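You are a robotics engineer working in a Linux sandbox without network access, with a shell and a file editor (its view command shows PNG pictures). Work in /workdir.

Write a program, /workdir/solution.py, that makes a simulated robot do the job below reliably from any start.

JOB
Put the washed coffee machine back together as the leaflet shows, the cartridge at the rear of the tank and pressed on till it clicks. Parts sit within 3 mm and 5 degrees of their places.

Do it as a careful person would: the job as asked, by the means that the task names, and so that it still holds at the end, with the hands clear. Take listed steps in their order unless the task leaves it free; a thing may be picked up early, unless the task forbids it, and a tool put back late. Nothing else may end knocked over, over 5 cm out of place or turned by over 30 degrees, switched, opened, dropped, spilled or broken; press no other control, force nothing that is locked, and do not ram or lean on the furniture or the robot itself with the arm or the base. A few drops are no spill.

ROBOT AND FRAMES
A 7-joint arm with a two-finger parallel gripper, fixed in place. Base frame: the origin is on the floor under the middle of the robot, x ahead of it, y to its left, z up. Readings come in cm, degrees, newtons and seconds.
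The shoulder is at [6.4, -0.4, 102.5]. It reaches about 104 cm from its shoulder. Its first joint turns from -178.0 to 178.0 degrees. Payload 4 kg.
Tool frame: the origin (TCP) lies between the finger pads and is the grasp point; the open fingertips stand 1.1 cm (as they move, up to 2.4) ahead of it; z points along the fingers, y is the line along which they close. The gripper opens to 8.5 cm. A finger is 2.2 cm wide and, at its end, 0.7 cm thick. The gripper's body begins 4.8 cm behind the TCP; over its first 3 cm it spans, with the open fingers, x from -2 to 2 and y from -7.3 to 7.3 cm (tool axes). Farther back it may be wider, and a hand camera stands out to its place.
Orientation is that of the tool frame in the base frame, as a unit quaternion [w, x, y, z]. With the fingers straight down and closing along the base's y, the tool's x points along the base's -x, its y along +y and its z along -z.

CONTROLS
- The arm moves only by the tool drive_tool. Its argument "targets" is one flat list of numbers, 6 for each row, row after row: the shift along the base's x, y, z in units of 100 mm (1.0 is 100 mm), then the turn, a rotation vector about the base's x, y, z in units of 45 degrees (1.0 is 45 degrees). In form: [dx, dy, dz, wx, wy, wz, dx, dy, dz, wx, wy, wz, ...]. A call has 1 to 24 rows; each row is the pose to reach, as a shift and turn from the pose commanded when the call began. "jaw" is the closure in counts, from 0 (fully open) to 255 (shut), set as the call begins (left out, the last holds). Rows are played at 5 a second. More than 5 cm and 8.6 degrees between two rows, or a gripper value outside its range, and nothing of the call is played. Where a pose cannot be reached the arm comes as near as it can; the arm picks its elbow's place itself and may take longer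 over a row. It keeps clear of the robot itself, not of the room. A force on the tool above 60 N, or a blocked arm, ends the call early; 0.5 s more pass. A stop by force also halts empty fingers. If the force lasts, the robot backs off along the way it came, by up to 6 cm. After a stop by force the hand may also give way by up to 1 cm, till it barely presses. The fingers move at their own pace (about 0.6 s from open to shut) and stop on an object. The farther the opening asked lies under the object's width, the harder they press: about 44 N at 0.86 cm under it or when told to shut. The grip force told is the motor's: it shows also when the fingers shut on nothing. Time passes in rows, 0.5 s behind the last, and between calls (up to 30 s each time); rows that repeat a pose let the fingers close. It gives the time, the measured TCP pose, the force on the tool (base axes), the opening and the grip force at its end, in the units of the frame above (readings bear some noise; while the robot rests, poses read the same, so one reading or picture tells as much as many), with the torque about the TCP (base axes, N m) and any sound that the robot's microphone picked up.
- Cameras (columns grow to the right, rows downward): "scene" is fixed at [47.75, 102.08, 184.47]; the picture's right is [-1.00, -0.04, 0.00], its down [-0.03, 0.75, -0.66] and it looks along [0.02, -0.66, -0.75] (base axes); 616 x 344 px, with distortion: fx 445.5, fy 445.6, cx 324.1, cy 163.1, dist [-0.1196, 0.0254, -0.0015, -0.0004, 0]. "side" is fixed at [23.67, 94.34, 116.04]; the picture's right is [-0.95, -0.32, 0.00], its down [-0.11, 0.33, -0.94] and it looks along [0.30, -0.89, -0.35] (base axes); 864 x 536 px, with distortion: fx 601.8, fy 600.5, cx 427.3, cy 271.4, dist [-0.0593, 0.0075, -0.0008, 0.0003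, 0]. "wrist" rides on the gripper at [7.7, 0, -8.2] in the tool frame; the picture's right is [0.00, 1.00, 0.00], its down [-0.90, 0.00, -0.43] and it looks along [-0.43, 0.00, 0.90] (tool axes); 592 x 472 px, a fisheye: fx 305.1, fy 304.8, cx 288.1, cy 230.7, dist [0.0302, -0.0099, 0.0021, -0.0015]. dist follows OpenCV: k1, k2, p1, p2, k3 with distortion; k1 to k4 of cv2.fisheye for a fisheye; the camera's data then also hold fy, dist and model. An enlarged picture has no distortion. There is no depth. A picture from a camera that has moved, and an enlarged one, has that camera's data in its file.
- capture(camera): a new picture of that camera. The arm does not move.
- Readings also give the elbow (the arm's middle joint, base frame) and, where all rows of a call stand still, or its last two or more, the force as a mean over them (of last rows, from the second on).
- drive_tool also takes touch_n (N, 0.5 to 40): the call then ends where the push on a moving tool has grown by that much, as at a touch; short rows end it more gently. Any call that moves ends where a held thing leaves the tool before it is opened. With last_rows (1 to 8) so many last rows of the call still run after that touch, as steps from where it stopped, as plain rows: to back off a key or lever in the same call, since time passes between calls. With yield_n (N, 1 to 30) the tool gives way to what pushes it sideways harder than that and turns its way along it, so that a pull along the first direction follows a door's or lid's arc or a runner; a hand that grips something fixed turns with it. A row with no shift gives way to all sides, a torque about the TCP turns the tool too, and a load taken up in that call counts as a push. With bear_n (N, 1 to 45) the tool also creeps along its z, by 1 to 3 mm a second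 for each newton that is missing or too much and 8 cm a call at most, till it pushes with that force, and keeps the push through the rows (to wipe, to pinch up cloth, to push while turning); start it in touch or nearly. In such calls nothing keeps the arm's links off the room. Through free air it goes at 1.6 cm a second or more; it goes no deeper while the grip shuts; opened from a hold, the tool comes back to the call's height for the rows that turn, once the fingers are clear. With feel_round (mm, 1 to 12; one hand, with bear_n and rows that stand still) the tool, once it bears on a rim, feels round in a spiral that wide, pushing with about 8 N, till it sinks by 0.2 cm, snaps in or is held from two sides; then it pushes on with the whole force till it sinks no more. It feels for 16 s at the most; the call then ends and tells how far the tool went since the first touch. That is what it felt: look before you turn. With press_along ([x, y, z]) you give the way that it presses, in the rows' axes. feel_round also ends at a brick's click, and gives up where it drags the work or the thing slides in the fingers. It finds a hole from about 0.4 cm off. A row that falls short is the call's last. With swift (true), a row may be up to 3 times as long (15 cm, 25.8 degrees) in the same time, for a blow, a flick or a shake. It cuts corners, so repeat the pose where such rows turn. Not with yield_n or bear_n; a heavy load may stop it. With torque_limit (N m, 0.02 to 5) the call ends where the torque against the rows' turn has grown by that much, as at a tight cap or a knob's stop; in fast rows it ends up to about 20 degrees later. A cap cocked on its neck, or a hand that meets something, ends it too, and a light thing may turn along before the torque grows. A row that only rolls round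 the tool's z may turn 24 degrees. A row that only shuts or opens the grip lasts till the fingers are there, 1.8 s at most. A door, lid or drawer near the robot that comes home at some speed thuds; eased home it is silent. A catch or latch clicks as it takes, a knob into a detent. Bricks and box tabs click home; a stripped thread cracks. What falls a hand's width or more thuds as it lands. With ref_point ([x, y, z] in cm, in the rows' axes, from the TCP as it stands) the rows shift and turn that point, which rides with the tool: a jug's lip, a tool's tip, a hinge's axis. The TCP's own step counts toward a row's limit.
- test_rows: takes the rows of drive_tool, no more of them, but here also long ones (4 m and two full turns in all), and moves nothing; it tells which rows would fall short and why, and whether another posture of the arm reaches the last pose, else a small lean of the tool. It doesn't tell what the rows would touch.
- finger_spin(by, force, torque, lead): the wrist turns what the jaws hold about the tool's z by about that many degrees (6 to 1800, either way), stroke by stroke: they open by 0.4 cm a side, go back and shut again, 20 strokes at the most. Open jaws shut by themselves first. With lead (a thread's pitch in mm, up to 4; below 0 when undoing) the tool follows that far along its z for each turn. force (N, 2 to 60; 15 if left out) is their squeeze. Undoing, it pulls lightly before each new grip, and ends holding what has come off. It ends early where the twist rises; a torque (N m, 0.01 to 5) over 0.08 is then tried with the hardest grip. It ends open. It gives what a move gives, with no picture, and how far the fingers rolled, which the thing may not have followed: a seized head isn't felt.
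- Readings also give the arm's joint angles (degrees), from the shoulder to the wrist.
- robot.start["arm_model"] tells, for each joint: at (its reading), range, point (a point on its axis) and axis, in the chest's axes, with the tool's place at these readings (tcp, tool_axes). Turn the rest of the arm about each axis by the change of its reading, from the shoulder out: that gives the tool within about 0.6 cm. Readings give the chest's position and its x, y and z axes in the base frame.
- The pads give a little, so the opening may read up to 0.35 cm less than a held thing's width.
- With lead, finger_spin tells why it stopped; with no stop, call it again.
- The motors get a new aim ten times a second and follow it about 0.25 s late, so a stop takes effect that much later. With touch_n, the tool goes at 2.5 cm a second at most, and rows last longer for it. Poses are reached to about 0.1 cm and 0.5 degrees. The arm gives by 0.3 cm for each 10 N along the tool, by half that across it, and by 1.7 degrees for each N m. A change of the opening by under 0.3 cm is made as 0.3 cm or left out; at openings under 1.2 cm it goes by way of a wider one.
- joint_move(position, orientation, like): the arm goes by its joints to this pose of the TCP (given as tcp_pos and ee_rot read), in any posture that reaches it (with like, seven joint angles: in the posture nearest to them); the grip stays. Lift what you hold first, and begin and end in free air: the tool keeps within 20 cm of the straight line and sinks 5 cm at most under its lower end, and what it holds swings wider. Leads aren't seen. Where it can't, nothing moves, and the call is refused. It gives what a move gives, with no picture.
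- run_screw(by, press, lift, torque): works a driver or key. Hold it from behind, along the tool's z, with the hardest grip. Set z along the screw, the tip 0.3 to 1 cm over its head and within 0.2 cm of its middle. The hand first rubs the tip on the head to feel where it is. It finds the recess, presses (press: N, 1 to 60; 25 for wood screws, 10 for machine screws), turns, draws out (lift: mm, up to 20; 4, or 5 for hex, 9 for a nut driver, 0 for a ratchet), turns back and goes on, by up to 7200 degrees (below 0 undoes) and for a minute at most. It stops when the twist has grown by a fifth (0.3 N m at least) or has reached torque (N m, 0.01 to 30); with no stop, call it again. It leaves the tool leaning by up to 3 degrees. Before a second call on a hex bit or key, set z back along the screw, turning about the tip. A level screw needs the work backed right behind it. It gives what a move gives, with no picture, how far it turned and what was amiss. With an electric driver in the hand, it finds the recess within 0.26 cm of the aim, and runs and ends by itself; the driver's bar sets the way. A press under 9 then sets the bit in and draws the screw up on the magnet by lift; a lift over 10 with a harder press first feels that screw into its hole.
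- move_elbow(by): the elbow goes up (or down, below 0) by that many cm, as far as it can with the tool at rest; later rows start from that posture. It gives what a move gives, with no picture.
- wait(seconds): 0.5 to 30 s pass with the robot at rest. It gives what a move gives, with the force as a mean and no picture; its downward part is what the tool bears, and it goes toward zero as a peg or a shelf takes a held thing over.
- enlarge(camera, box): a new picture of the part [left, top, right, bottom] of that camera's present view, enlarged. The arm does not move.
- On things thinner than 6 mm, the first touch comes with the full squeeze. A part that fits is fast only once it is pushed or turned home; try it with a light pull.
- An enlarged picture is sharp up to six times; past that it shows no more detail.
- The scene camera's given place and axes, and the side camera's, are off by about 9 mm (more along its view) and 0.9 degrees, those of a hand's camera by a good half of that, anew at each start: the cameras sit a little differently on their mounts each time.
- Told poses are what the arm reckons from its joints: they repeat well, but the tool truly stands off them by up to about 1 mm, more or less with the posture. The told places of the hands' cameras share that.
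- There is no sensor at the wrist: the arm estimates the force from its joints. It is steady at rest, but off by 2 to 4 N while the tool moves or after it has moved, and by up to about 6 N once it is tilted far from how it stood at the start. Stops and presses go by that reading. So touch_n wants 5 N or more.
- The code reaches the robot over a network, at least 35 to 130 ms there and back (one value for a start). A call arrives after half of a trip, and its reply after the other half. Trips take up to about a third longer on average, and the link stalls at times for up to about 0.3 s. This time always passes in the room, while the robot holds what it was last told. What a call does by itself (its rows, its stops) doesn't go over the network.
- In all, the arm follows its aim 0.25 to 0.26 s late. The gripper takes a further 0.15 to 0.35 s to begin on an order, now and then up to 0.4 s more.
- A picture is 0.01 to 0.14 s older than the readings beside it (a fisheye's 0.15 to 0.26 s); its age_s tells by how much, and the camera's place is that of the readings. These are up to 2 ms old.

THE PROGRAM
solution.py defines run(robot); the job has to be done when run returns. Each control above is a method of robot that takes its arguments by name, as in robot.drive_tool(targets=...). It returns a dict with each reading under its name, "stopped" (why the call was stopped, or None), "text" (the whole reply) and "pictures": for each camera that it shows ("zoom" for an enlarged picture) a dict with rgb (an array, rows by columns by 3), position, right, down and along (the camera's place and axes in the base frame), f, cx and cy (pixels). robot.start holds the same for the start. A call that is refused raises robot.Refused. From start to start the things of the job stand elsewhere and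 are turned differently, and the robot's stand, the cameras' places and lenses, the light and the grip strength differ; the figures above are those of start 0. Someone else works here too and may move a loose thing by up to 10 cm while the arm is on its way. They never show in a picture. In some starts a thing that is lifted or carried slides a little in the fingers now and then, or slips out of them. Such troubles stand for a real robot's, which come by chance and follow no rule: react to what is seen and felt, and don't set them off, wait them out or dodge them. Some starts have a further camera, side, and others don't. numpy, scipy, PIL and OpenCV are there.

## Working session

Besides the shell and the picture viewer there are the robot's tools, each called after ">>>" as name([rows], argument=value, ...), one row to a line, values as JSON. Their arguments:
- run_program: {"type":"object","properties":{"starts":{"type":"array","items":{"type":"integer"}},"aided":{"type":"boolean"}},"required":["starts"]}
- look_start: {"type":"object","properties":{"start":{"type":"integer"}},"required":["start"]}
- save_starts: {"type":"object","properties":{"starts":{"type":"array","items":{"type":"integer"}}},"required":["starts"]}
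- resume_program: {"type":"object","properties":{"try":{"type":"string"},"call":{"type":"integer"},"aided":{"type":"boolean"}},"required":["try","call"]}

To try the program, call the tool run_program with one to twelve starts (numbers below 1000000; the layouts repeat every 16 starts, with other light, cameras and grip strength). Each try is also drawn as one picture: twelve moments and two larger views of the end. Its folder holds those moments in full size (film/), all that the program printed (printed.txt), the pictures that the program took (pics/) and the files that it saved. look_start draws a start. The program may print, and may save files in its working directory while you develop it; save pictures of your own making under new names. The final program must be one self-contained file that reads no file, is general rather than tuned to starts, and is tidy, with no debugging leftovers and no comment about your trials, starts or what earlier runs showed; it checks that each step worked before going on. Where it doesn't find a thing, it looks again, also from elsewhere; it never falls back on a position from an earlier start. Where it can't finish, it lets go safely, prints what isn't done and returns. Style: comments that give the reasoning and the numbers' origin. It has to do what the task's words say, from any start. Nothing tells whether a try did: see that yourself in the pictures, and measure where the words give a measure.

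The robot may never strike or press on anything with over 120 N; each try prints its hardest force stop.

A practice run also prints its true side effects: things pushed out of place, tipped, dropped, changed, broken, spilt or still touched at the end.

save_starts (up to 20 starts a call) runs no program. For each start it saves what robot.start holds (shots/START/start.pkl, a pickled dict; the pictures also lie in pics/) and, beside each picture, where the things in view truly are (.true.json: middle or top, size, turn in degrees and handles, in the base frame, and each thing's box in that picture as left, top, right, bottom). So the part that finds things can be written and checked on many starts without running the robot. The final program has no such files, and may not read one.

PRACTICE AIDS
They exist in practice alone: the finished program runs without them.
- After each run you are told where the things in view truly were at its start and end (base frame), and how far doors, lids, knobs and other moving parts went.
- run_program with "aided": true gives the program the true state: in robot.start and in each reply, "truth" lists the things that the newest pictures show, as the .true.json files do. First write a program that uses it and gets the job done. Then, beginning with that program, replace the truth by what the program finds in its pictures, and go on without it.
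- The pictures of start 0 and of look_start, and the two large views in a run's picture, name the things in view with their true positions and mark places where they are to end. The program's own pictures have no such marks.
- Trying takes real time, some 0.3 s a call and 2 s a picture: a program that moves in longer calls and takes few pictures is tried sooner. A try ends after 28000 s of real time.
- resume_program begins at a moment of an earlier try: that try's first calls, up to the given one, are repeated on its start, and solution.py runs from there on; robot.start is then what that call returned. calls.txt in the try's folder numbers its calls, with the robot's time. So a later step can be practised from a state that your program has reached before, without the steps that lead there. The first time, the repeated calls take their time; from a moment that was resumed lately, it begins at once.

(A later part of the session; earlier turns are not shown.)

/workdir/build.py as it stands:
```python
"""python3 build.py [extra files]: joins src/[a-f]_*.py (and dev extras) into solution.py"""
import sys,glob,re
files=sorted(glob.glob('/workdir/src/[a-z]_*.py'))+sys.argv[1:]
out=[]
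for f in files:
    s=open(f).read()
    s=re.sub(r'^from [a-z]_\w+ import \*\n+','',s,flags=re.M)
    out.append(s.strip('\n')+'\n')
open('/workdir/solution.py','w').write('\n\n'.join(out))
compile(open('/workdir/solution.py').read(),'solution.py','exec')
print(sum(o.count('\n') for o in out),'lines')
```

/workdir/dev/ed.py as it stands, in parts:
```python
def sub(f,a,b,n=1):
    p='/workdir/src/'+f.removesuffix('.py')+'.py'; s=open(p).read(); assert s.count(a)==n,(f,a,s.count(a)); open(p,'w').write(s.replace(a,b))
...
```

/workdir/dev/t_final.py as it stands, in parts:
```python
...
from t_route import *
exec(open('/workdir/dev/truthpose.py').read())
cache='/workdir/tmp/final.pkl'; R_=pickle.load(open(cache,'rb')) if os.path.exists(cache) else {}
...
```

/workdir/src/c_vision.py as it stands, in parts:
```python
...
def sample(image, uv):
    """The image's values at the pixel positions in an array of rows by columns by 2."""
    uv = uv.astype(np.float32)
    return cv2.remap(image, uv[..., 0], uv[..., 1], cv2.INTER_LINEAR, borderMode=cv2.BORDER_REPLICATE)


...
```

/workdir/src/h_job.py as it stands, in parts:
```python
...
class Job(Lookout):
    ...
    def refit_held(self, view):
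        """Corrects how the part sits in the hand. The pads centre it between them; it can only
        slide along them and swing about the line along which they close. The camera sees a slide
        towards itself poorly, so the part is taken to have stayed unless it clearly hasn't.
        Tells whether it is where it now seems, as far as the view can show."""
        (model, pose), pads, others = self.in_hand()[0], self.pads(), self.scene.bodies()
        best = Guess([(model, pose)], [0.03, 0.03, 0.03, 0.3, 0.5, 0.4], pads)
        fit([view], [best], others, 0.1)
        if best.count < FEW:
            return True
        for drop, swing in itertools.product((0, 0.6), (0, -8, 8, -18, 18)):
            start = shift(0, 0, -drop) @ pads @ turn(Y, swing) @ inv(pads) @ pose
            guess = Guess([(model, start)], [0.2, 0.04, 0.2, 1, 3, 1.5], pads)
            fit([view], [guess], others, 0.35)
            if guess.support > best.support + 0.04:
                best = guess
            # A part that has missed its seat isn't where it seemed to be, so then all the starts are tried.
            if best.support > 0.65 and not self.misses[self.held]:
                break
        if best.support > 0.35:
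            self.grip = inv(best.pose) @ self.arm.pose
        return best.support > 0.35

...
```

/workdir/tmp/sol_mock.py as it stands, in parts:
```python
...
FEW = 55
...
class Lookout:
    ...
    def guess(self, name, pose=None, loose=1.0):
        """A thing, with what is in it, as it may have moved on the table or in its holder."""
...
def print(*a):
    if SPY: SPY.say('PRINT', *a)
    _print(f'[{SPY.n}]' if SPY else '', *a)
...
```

```bash
cd /workdir; cat > tmp/e1.py <<'EOF'
import sys; sys.path.insert(0,'/workdir/dev')
from ed import *
sub('src/h_job.py','''        if best.count < FEW:
            return True
        for drop, swing in''','''        if best.count < FEW:
            return True
        most = best.support
        for drop, swing in''')
sub('src/h_job.py','''            if guess.support > best.support + 0.04:
                best = guess
            # A part that has missed''','''            # Among so many poses, a wrong one may well fit a little better by chance.
            merit = guess.support - 0.05 * bool(drop or swing)
            if merit > most + 0.04:
                best, most = guess, merit
            # A part that has missed''')
sub('src/c_vision.py','''    uv = uv.astype(np.float32)
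''','''    uv = np.clip(uv, -1e4, 1e4).astype(np.float32)
''')
EOF
cat dev/ed.py; python3 tmp/e1.py; git diff --stat 2>/dev/null; grep -n "most" src/h_job.py; sed -n 1,60p src/a_geometry.py
```

```text
def sub(f,a,b,n=1):
    p='/workdir/src/'+f.removesuffix('.py')+'.py'; s=open(p).read(); assert s.count(a)==n,(f,a,s.count(a)); open(p,'w').write(s.replace(a,b))
def between(f,a,b,new):
    p='/workdir/src/'+f.removesuffix('.py')+'.py'; s=open(p).read(); i=s.index(a); j=s.index(b,i) if b else len(s); open(p,'w').write(s[:i]+new+s[j:])
370:        # A part that is mostly covered by now can't be judged again.
import collections
import contextlib
import copy
import functools
import itertools

import numpy as np
import cv2
from numpy.linalg import inv
from scipy.ndimage import gaussian_filter1d, maximum_filter
from scipy.spatial import ConvexHull
from scipy.spatial.transform import Rotation, Slerp

# ----------------------------------------------------------------------------------------
# Poses: 4 x 4 matrices, lengths in cm, angles in degrees.
# ----------------------------------------------------------------------------------------
X, Y, Z = np.eye(3)


def unit(v):
    v = np.asarray(v, float)
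    return v / np.maximum(np.linalg.norm(v, axis=-1, keepdims=True), 1e-12)


def wrap(angle):
    return (angle + 180.0) % 360.0 - 180.0


def shift(*v):
    T = np.eye(4)
    T[:3, 3] = v[0] if len(v) == 1 else v
    return T


def turn(axis, angle):
    """Rotation about a unit axis through the origin (Rodrigues' formula)."""
    x, y, z = axis
    K = np.array([[0, -z, y], [z, 0, -x], [-y, x, 0]], float)
    a = np.radians(angle)
    T = np.eye(4)
    T[:3, :3] += np.sin(a) * K + (1 - np.cos(a)) * K @ K
    return T


def twist(v):
    """The pose given by a shift (first three numbers) and a rotation vector (last three)."""
    angle = np.linalg.norm(v[3:])
    T = turn(np.asarray(v[3:]) / angle, angle) if angle > 1e-12 else np.eye(4)
    T[:3, 3] = v[:3]
    return T


def rotvec(T):
    return Rotation.from_matrix(T[:3, :3]).as_rotvec(degrees=True)


def frame(origin, x, y, z):
    T = shift(origin)
    T[:3, :3] = Rotation.from_matrix(np.column_stack([x, y, z])).as_matrix()
    return TTraceback (most recent call last):
  File "/workdir/tmp/e1.py", line 3, in <module>
    sub('src/h_job.py','''        if best.count < FEW:
    ~~~^^^^^^^^^^^^^^^^^^^^^^^^^^^^^^^^^^^^^^^^^^^^^^^
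                return True
                ^^^^^^^^^^^
    ...<2 lines>...
            most = best.support
            ^^^^^^^^^^^^^^^^^^^
            for drop, swing in''')
            ^^^^^^^^^^^^^^^^^^^^^^
  File "/workdir/dev/ed.py", line 2, in sub
    p='/workdir/src/'+f.removesuffix('.py')+'.py'; s=open(p).read(); assert s.count(a)==n,(f,a,s.count(a)); open(p,'w').write(s.replace(a,b))
                                                     ~~~~^^^
FileNotFoundError: [Errno 2] No such file or directory: '/workdir/src/src/h_job.py'
```

```bash
cd /workdir; sed -i "s#'src/#'#" tmp/e1.py; cat >> tmp/e1.py <<'EOF'
sub('h_job','''        with contextlib.suppress(Trouble):
            if self.held and 'machine' ''','''        with contextlib.suppress(Exception):
            if self.held and 'machine' ''')
sub('h_job','''    except Trouble as trouble:
        print(f'Stopping: {trouble}.')''','''    except Exception as trouble:
        # Whatever has gone wrong, the hand still has to let go safely.
        print(f'Stopping: {trouble}.')''')
EOF
python3 tmp/e1.py; grep -n "most" src/h_job.py; cat src/b_parts.py
```

```text
92:        most = best.support
99:            if merit > most + 0.04:
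100:                best, most = guess, merit
373:        # A part that is mostly covered by now can't be judged again.
from a_geometry import *


# ----------------------------------------------------------------------------------------
# The parts. All sizes were measured by laying these shapes over close-up pictures, to about
# half a millimetre. A part's z runs up from its underside as it sits in the machine. The
# machine's x runs from its tower to its hot plate; its front, with the switch, faces -y.
# ----------------------------------------------------------------------------------------
class Site:
    """A place to grip: the point between the pads, the line along which they close and the
    width there. `cost` is what it is worse by than the part's best site. `headroom` (cm) is kept
    free over the pads, where something stands out that they would twist the part by."""

    def __init__(self, point, across, width, cost=0.0, headroom=0.0):
        self.point, self.across, self.width = np.array(point, float), unit(across), width
        self.cost, self.headroom = cost, headroom


class Part:
    """A model with what is needed to find, hold and fit it.

    downs:   roughly the directions (own axes) on which it can rest, the usual one first
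    steady:  on how many of those it may be set down
    turns:   in how many turns about its z it is the same; 0 for a round part
    seat:    its place in the machine's frame
    carrier: the thing that it has to fit closely there
    guide:   a second thing that it has to fit, and that gives way to it
    depth:   how far it has to come straight down onto its seat
    rim:     how high over its seat it stops if it misses that
    fall:    how far it may slide by itself, if the hand has no room to go along
    play:    how far it can shift (cm), lean and turn (degrees) in its seat
    mark:    for a part whose ends look much alike, the colour that tells them apart
    loose:   whether it has room to be centred in its carrier after it has gone in
    """

    def __init__(self, solids, hull=None, downs=(-Z,), steady=1, turns=1, seat=(0, 0, 0), carrier='machine',
                 guide=None, depth=0.0, rim=None, fall=0.0, play=(0.1, 1, 1.5), mark=None, loose=False, sites=()):
        self.model, self.turns, self.play, self.mark, self.sites = Model(solids, hull), turns, play, mark, sites
        self.seat, self.carrier, self.guide, self.steady, self.loose = shift(seat), carrier, guide, steady, loose
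        self.depth, self.rim, self.fall = depth, rim or depth, fall
        self.rests = [self.rest(unit(down)) for down in downs]

    def rest(self, down):
        """Its pose on the face of its convex hull that is nearest to `down`."""
        normals = ConvexHull(self.model.points).equations[:, :3]
        down = normals[np.argmax(normals @ down)]
        axis = np.cross(down, -Z)
        return self.grounded(turn(unit(axis) if np.linalg.norm(axis) > 1e-6 else X, angle_between(down, -Z)))

    def grounded(self, pose):
        """The part, turned as in that pose, centred on the origin with its lowest point at no height."""
        points = apply(pose, self.model.points)
        middle = (points.min(0) + points.max(0)) / 2
        return shift(-middle[0], -middle[1], -points[:, 2].min()) @ pose

    def likenesses(self):
        """The turns about its z that leave it the same; every 15 degrees for a round part."""
        return np.array([turn(Z, a) for a in np.linspace(0, 360, self.turns or 24, endpoint=False)])


def radial(angle):
    return turn(Z, angle)[:3, 0]


TOWER, POST, PLATE = shift(-8.5, 0, 0), shift(-3, 0, 0), shift(5, 0, 0)
SCOOP_SOCKET = shift(-2.2, -5.2, 0)
NOZZLE = 13.5 * X
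BOWL = shift(0, 0, 7.7) @ turn(X, 90)
JUG_HANDLE = [(4.2, 0, 7.3), (6.6, 0, 7.31), (7.6, 0, 6.6), (7.69, 0, 5.5), (7.41, 0, 2.0)]
# The holes of the drying block. The tube's, once it is free, takes the scoop's handle with room to spare.
BLOCK_HOLES = {'pipe': shift(-7, 0, 0.4), 'tube': shift(0, 0, 0.4), 'scoop': shift(0, 0, 0.4)}
BLOCK_DEPTH = 2.8
# The leaflet is an A3 sheet that leans back, printed with five by three frames.
SHEET = shift(0, -7.5, 0.45) @ turn(X, 60)

PARTS = {
    'machine': Part([
        Box(12.5, 7, (0.25, 2.65), 'dark', 0.45),
        Box(3.6, 6.2, (2.25, 11), 'steel', 0.4, TOWER),
        *walls(3.0, 5.6, (11, 11.88), 0.5, 'dark', 0.15, TOWER),
        Box((-4.9, -1.4), 2.4, (2.25, 14), 'dark', 0.2),
        Box(0.7, 1.5, (13.6, 17), 'steel', 0.2, POST),
        ring(4.75, 5.3, 2.65, 3.1, 'dark', PLATE),
        Lathe([(0.46, 2.65), (0.9, 2.65), (0.9, 5.55), (0.55, 5.55), (0.46, 5.46)], 'dark', SCOOP_SOCKET),
        Box((-10, -7.8), (-7.4, -6.9), (0.7, 1.7), 'red', 0.1)]),
    # Of the block's three holes, which differ in size, the middle one looks the same from both ends.
    'block': Part([
        Box(9.5, 3, (0, 0.42), 'white'), Box(9.5, 2, (0.3, 3.2), 'white'), rod(0.575, 3.1, 3.201, 'dark')], turns=2),
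    'leaflet': Part(
        [Box((x - 4, x + 4), (y + 0.05, y + 8.67), (-0.1, 0), 'paper', 0, SHEET)
         for x in np.arange(-2, 3) * 8.1 for y in 0.75 + np.arange(3) * 8.72]
        + [Box(21, (0, 29.7), (-0.4, -0.05), 'paper', 0, SHEET)],
        hull=[Box(21, (-0.5, 29.7), (-1, 0.5), place=SHEET), Box(21, (0, 11), (0, 13))], downs=()),

    'tank': Part(
        [*walls(2.65, 5.25, (0, 10), 0.25, 'teal', 0.12), Box(2.7, 5.3, (0.01, 0.35), 'teal'),
         Lathe([(0.65, 0.35), (1.05, 0.35), (1.05, 2.5), (0.8, 2.5), (0.65, 2.35)], 'dark'),
         rod(0.6, 0.35, 1.2, 'white', 0.12, shift(0, 3.2, 0))],
        downs=(-Z, X, -X, Y, -Y, Z), seat=(-8.5, 0, 11), depth=0.9, play=(0.1, 0, 1), mark='white',
        sites=[Site((0, 0, 9.2), X, 5.8)]
        + [Site((0, y, z), X, 5.8, 1.0) for y in (-3.5, 3.5) for z in (9.2, 5, 1.5)]
        + [Site((0, y, 9.2), Y, 0.25, 2.5) for y in (-5.375, 5.375)]
        + [Site((x, 0, 9.2), X, 0.25, 2.5) for x in (-2.775, 2.775)]),
    'cartridge': Part(
        [Lathe([(0, 0), (1.3, 0), (1.3, 4.87), (1.11, 5.06), (0, 5.06)], 'white'),
         Lathe([(0, 5.06), (0.65, 5.06), (0.65, 8.6), (0.55, 8.7), (0, 8.7)], 'blue')],
        downs=(X, -Z), steady=2, turns=0, seat=(-8.5, 3.2, 11.35), carrier='tank', depth=9.7, play=(0.03, 5, 0),
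        sites=[Site((0, 0, 8.1), Y, 1.3), Site((0, 0, 6.8), Y, 1.3, 0.5),
               Site((0, 0, 4.2), Y, 2.6), Site((0, 0, 2.8), Y, 2.6)]),
    'pipe': Part(
        [rod(0.6, 0, 11.7, 'steel', 0.15)],
        downs=(X, -Z), turns=0, seat=(-8.5, 0, 11.35), carrier='tank', depth=9.7, rim=2.15, play=(0.05, 3, 0),
        sites=[Site((0, 0, 11), Y, 1.2), Site((0, 0, 8.5), Y, 1.2, 0.5), Site((0, 0, 6), Y, 1.2, 0.5)]),
    'tank lid': Part(
        [Box(2.9, 5.5, (0.55, 0.83), 'dark'), Box(2.52, 5.13, (0, 0.55), 'dark'),
         ring(0.73, 1.0, 0.55, 0.831, 'dark')]
        + [Box(0.58, (s * 2.23, s * 4.58), (0.6, 2.44), 'dark', 0.16) for s in (-1, 1)],
        downs=(-Z, Z, (0.57, 0, 0.82)), turns=2, seat=(-8.5, 0, 20.45), carrier='tank', guide='pipe',
        depth=2.7, rim=0.55, play=(0.13, 0, 1.5), loose=True,
        sites=[Site((0, 3.4, 2.0), X, 1.16), Site((0, 3.4, 2.0), Y, 2.35, 1.0),
               Site((0, 3.5, 0.69), X, 5.8, 3.0), Site((2.3, 0, 0.41), Z, 0.83, 3.0)]),
    'jug': Part(
        [Lathe([(0, 0), (4.6, 0), (4.6, 5.16), (3.7, 7.15), (0, 7.15)], 'glass'),
         ring(3.63, 3.73, 7.19, 7.96, 'dark'), Box((3.7, 4.28), 0.58, (6.84, 7.87), 'dark')]
        + [rod(0.58, 0, np.linalg.norm(np.subtract(b, a)), 'dark', 0, along(a, b))
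           for a, b in zip(JUG_HANDLE, JUG_HANDLE[1:])],
        downs=(-Z, Z, (0.52, 0.85, 0), (0.52, -0.85, 0)), seat=(5, 0, 2.65), depth=1.0, rim=0.45,
        play=(0.15, 0, 5),
        sites=[Site((0, 0, 7.65), radial(a), 7.46, abs(a - 90) / 100) for a in range(30, 151, 15)]
        + [Site((6.9, 0, 6.9), Y, 1.16, 3.0), Site((7.6, 0, 4), Y, 1.16, 3.0)]),
    'jug lid': Part(
        [Lathe([(0.56, 0), (3.09, 0), (3.09, 0.75), (3.8, 0.75), (3.8, 1.1), (1.6, 1.1), (1.6, 2.2),
                (0.72, 2.2), (0.56, 2.04)], 'dark')],
        downs=(-Z, Z, (0.45, 0, 0.89)), turns=0, seat=(5, 0, 9.9), depth=0.8, play=(0.4, 0, 0),
        sites=[Site((0, 0, 1.9), Y, 3.2), Site((0, 0, 0.92), Y, 7.6, 3.0), Site((3.0, 0, 0.55), Z, 1.1, 3.0)]),
    'tube': Part(
        [rod(0.49, 0, 7.56, 'red', 0.1),
         Lathe([(0.39, 7.56), (1.1, 7.56), (1.1, 8.5), (0.7, 8.5), (0.39, 8.23)], 'red')],
        downs=((1, 0, -0.08), Z, -Z), turns=0, seat=(5, 0, 4.55), carrier='jug lid', depth=7.6, fall=1.0,
        loose=True,
        sites=[Site((0, 0, 8.3), Y, 2.2), Site((0, 0, 5.2), Y, 0.98, 0.5)]),
    'bracket': Part(
        [*walls(0.74, 1.55, (0, 2.78), 0.37, 'dark'), Box((1.1, 4.5), 1.57, (0, 0.79), 'dark'),
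         Lathe([(3.11, 0), (4.3, 0), (4.3, 0.79), (3.23, 0.79), (3.11, 0.67)], 'dark', shift(8, 0, 0))],
        downs=(-Z, (0.18, 0, 1), (-0.3, 1, 0), (-0.3, -1, 0)), seat=(-3, 0, 14), depth=3.0,
        sites=[Site((0, 0, 2.1), Y, 3.84), Site((0, 0, 2.1), X, 2.22, 0.5), Site((2.6, 0, 0.55), Y, 3.14, 1.5)]
        + [Site((8, 0, 0.55) + 3.7 * radial(a), radial(a), 1.3, 3.0) for a in range(-135, 136, 45)]
        + [Site((8, 0, 0.4) + 3.7 * radial(a), Z, 0.79, 3.0) for a in (-90, 0, 90)]),
    # The bracket sags by a degree on its post, so what it carries sits 0.13 cm low.
    'basket': Part(
        [Lathe([(0, 0), (2.79, 0), (3.02, 1.42), (3.73, 1.42), (4.51, 6), (4.21, 6), (3.46, 1.7),
                (2.7, 1.7), (2.7, 0.41), (0, 0.41)], 'brown')],
        downs=(-Z, Z, (1, 0, -0.17)), turns=0, seat=(5, 0, 13.27), carrier='bracket', depth=1.6,
        # Flat pads on the curved wall stand 0.15 cm wider than it is thick.
        sites=[Site((4.2, 0, 5.5), (0.986, 0, -0.168), 0.45), Site((0, 0, 0.8), Y, 5.85, 2.0)]),
    'mesh': Part(
        [Lathe([(0, 0), (2.2, 0), (3.54, 4.31), (3.7, 4.31), (3.7, 4.61), (3.45, 4.61), (2.1, 0.22),
                (0, 0.22)], 'gold'),
         rod(0.29, 0.2, 3.1, 'dark'), rod(0.7, 3.02, 4.72, 'dark', 0.1)],
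        downs=(-Z, Z, (1, 0, -0.35)), turns=0, seat=(5, 0, 13.67), carrier='basket', depth=5.7, rim=1.3,
        play=(0.2, 1, 0), loose=True,
        sites=[Site((0, 0, 4.3), Y, 1.4), Site((0, 0, 4.46), Y, 7.4, 2.0),
               Site((3.35, 0, 4.2), (0.955, 0, -0.297), 0.5, 3.0), Site((0, 0, 0.4), Y, 5.0, 3.0)]),
    # It leans with the basket, so it is set a little back: that brings its knob under the outlet's nozzle.
    'basket lid': Part(
        [Lathe([(0.7, 0), (3.9, 0), (3.9, 0.59), (4.6, 0.59), (4.6, 0.8), (1.18, 0.88), (1.18, 3.7),
                (0.83, 3.7), (0.7, 3.57)], 'dark')],
        downs=(-Z, (0.64, 0, 0.77), Z), turns=0, seat=(4.95, 0, 18.68), depth=0.7, rim=0.6, play=(0.3, 1, 0),
        sites=[Site((0, 0, 3.1), Y, 2.36), Site((3.6, 0, 0.4), Z, 0.8, 3.0), Site((0, 0, 0), Y, 7.8, 3.0)]),
    # The scoop stands on the tip of its handle with the bowl open to the front.
    'scoop': Part(
        [rod(0.4, 0, 6.56, 'white', 0.1), Lathe([(0, -0.9), (1.1, -0.9), (1.6, 0.9), (0, 0.9)], 'white', BOWL)],
        downs=(-Y, Y, (1, 0.28, -0.16), (-1, 0.28, -0.16), -Z), steady=2, seat=(-2.2, -5.2, 2.65), depth=3.0,
        fall=2.0, play=(0.06, 3, 8),
        sites=[Site((0, 0, 8.75), Y, 1.8)]
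        + [Site((0, 0, z), across, 0.8, 0.5 + (z < 3), 0.25) for z in (1.0, 2.0, 3.0, 3.8, 4.6) for across in (X, Y)]
        + [Site((0, 0, 4.4), radial(a), 0.8, 1.2, 0.25) for a in range(0, 180, 15)]),
    'outlet arm': Part(
        [Box((-1.1, 14.6), 1.1, (1.18, 2.4), 'steel', 0.32), ring(0.65, 1.07, 0, 1.18, 'dark'),
         Lathe([(0, 0), (0.52, 0), (0.52, 0.57), (1.06, 0.57), (1.06, 1.18), (0, 1.18)], 'red', shift(NOZZLE))],
        downs=(-Z, Z, Y, -Y), seat=(-8.5, 0, 21.9), carrier='pipe', guide='basket lid', depth=1.3, mark='red',
        loose=True,
        sites=[Site((x, 0, 2.0), Y, 2.2, abs(x - 6.75) / 6) for x in (2.5, 6.75, 11)]
        + [Site((6.75, 0, 1.79), Z, 1.22, 1.0), Site((0, 0, 0.4), X, 2.14, 2.0)]
        + [Site((x, 0, 1.4), Y, 2.2, 2.0) for x in (2.5, 11)]),
}
# These two stand on feet and a prop that their models leave out.
PARTS['machine'].rests = PARTS['leaflet'].rests = [np.eye(4)]

# The leaflet's steps. Its last picture shows both the scoop and the outlet arm.
ORDER = ['tank', 'cartridge', 'pipe', 'tank lid', 'jug', 'jug lid', 'tube', 'bracket', 'basket', 'mesh',
         'basket lid', 'scoop', 'outlet arm']

# The table's top is 120 x 70 cm. Its frame lies in the middle of the top, y away from the robot.
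TABLE_HALF = np.array([60.0, 35.0])
TABLE_HEIGHT = 74.0
TABLE_TOP = Model([Box(*TABLE_HALF, (-0.01, 0))])


# ----------------------------------------------------------------------------------------
# The hand, in the tool's frame: the gripper's linkage, its body, the camera and the wrist.
# ----------------------------------------------------------------------------------------
FULL_OPENING = 8.5


def fingertip(opening):
    """How far the fingertips stand ahead of the TCP: they swing on links of 5.75 cm."""
    return np.sqrt(5.75 ** 2 - (opening / 2 - 0.57) ** 2) - 3.3


def hand_solids(opening):
    half, tip, share = opening / 2, fingertip(opening), opening / FULL_OPENING
    knuckle, heel = (half + 0.75, tip - 4.45), (half + 2.55, tip - 5.1)
    elbow = (5.55 + 0.9 * share, -6.4 - 2.4 * share)

    def link(a, b, length, width, thickness):
        place = shift(0, *np.add(a, b) / 2) @ turn(X, np.degrees(np.arctan2(a[0] - b[0], b[1] - a[1])))
        return Box(width, thickness, length / 2 + thickness, place=place)

    finger = [Box(1.1, (half, half + 0.7), (tip - 3.75, tip)),
              Box(1.1, (half + 0.4, half + 1.3), (tip - 4.2, tip - 0.65)),
              link(knuckle, heel, 1.9, 1.5, 0.65), link((1.32, -7.75), knuckle, 5.75, 1.95, 0.65),
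              link(heel, elbow, 4.6, 1.5, 0.8), link(elbow, (3.06, -8.35), 3.2, 1.5, 0.9)]
    other = [Box(*box.half, place=turn(Z, 180) @ box.place) for box in finger]
    return finger + other + [Box(2.0, 2.2, (-8.9, -4.9)), Box((-5.3, -3), 1.6, (-12, -8)),
                             Box((3, 9.8), 1.3, (-11.6, -8.2)), Box((3, 7.7), 4.6, (-16.2, -13.6))]


@functools.lru_cache(maxsize=None)
def finger_model(opening):
    """The fingers and the palm, which hide things from the wrist camera."""
    return Model(hand_solids(opening)[:12] + [Box(2.0, 2.6, (-8.9, -5.35))])


@functools.lru_cache(maxsize=None)
def hand_balls(opening):
    """Balls (x, y, z, radius) that fill the hand and the wrist, for quick tests against things."""
    half, tip = opening / 2, fingertip(opening)
    # Balls leave corners out, so those of the fingertips are added as points.
    balls = [(x, s * y, tip, 0) for x in (-1.1, 1.1) for y in (half + 0.1, half + 0.7) for s in (-1, 1)]
    for box in hand_solids(opening):
        radius = box.half.min()
        spans = [np.linspace(-h, h, 1 + int(np.ceil(h / radius - 1e-6))) for h in box.half - radius]
        centres = apply(box.place, np.stack(np.meshgrid(*spans), -1).reshape(-1, 3))
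        # The larger bodies are known less exactly than the fingers and get some room to spare.
        balls += [(*centre, radius + 0.3 * (radius > 1)) for centre in centres]
    balls += [(0, 0, -11.2, 4.3)] + [(0, 0, z, 4.8) for z in np.arange(-14.5, -33, -4)]
    return np.array(balls)
```

```bash
cd /workdir; time ./mocks 2 3; cat tmp/mocks.txt; cat dev/spy.py | head -80
```

```text
3:       1 3 calls 331 pics 155 sim 718 real 53
2:       1 2 calls 328 pics 155 sim 714 real 57
import pickle, time as _time, traceback
np.set_printoptions(suppress=True, precision=2, linewidth=200)
class Spy:
    def __init__(s, r):
        s.r = r; s.start = r.start; s.Refused = r.Refused; s.n = 0; s.t = r.start.get('time_s', 0)
        s.things = {t['name']: t for t in r.start.get('truth', []) or []}; s.fresh = set(); s.log = open('log.txt', 'w'); s.depth = 0
    def say(s, *a):
        _print(f'[{s.n:4d} {s.t:6.1f}]', ' ' * s.depth + ' '.join(str(x) for x in a), file=s.log, flush=True)
    def __getattr__(s, k):
        f = getattr(s.r, k)
        def g(**kw):
            try: rep = f(**kw)
            except Exception as e:
                s.n += 1; s.say('REFUSED', k, e); raise
            s.n += 1; s.t = rep.get('time_s', s.t)
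            if rep.get('truth') and k in ('enlarge', 'capture'):
                s.fresh = {t['name'] for t in rep['truth']}
                for t in rep['truth']: s.things[t['name']] = t
            if k not in ('enlarge', 'capture'):
                o = {a: b for a, b in kw.items() if a not in ('targets', 'position', 'orientation', 'like')}
                snd = [(a, b) for a, b in rep.items() if 'sound' in a or 'hear' in a]
                s.say('.', k[:5], len(kw.get('targets', [])) // 6, o or '', np.array(rep['tcp_pos']), 'F', np.array(rep.get('mean force', rep['contact_force'])), 'w', rep['gripper_width'],
                      'q', np.round(rep['joint angles']).astype(int), rep['stopped'] or '', snd or '')
                if rep.get('heard') and rep['heard'] != 'snap': print('HEARD', s.n, rep['heard'], JOB.held)
            return rep
        return g
SPY = None; JOB = None; SHOTS = []
def errors(names):
    out = []
    tp = truth_poses([t for n, t in SPY.things.items() if n in SPY.fresh])
    for n in names:
        pose = JOB.in_hand()[0][1] if n == JOB.held else JOB.scene.poses.get(n)
        if pose is None or n not in tp or n in ('leaflet', 'block'): continue
        m = PARTS[n].model; t = [t for t in SPY.things.values() if TRUTH_NAMES.get(t['name']) == n][0]
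        d = apply(pose, m.middle + (n == 'machine') * np.array([0, 0.2, -0.125])) - t['centre']; k = PARTS[n].turns
        yaw = (heading(pose[:3, 0]) - t['yaw'] + 180 / k) % (360 / k) - 180 / k if k else 0
        out.append(f"{n}: d{d} yaw {yaw:.1f} tilt {angle_between(pose[:3, 2], Z):.1f}/{t.get('tilt', 0)}")
    return '; '.join(out)
def state():
    return dict(poses={k: v.copy() for k, v in JOB.scene.poses.items()}, bases=dict(JOB.scene.bases), table=JOB.scene.table.copy(), mount=JOB.camera.mount.copy(), held=JOB.held, grip=JOB.grip,
                width=JOB.width, lost=dict(JOB.lost), n=SPY.n, t=SPY.t, tool=JOB.arm.pose, angles=JOB.arm.angles, opening=JOB.arm.opening,
                extra={k: copy.deepcopy(v) for k, v in vars(JOB).items() if k not in ('arm', 'scene', 'camera', 'held', 'grip', 'width', 'lost')}, things=dict(SPY.things), fresh=set(SPY.fresh))
def traced(cls, name, after=None, keep=False):
    f = getattr(cls, name)
    def g(self, *a, **kw):
        SPY.say('>', name, *[x for x in a if isinstance(x, str)]); SPY.depth += 1; t = _time.process_time()
        if keep: SHOTS.append(dict(kind='state', what=name, args=[x for x in a if isinstance(x, str)], **state()))
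        try: r = f(self, *a, **kw)
        except Exception as e:
            SPY.depth -= 1; SPY.say('<!', name, repr(e)); raise
        SPY.depth -= 1
        if after: SPY.say('<', name, after(self, r, *a), f'({_time.process_time() - t:.1f}s)')
        return r
    setattr(cls, name, g)
def describe(pl):
    out = []
    for st, g in pl.path:
        w = st.cost[:, g].argmin(); T = st.tool(w, g)
        out.append(f"{st.base or 't'}[{angle_between(T[:3,2],-Z):.0f}{'r%d'%st.ways[w][1] if st.ways[w][1] else ''}{'f%.1f'%st.ways[w][2] if st.ways[w][2] else ''} c{st.cost[w,g]:.1f}]")
    gs = [g for _, g in pl.path[::2]]
    return ' '.join(out) + ' grips ' + ' '.join(f'{apply(pl.grips[g],(0,0,fingertip(pl.widths[g])))}a{heading(pl.grips[g][:3,1]):.0f}w{pl.widths[g]:.1f}/c{pl.costs[g]:.1f}' for g in gs)
_fit = fit
def fit(views, guesses, others, *a, **kw):
    before = [g.pose.copy() for g in guesses]
    _fit(views, guesses, others, *a, **kw)
    names = {id(p.model): n for n, p in PARTS.items()}
    for g, b in zip(guesses, before):
        m = g.bodies[0][0]
        SPY.say('fit', names.get(id(m)), f'sup {g.support:.2f} n {g.count} moved', apply(g.pose, m.middle) - apply(b, m.middle), rotvec(g.pose @ inv(b)))
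_view = Camera.view
def view(self, *a):
    v = _view(self, *a)
    if SHOTS and 'after' not in SHOTS[-1]: pass
    SHOTS.append(dict(state(), kind='view', jpg=cv2.imencode('.png', v.rgb)[1], told=v.told, f=v.f, centre=v.centre))
    SPY.say('view', SPY.n); return v
Camera.view = view
_init = Job.__init__
def init(self, robot):
    global JOB
    JOB = self; _init(self, robot)
real	0m57.485s
user	1m48.741s
sys	0m0.334s
```

```bash
cd /workdir; python3 build.py; cp solution.py tmp/sol_034.py; rm -rf tmp/src_034; cp -r src tmp/src_034; grep -nE "open\(|pickle|truth|SPY|import " solution.py; python3 -m pyflakes solution.py 2>&1 | head
```

```text
2571 lines
1:import collections
2:import contextlib
3:import copy
4:import functools
5:import itertools
7:import numpy as np
8:import cv2
9:from numpy.linalg import inv
10:from scipy.ndimage import gaussian_filter1d, maximum_filter
11:from scipy.spatial import ConvexHull
12:from scipy.spatial.transform import Rotation, Slerp
python3.13: No module named pyflakes
```

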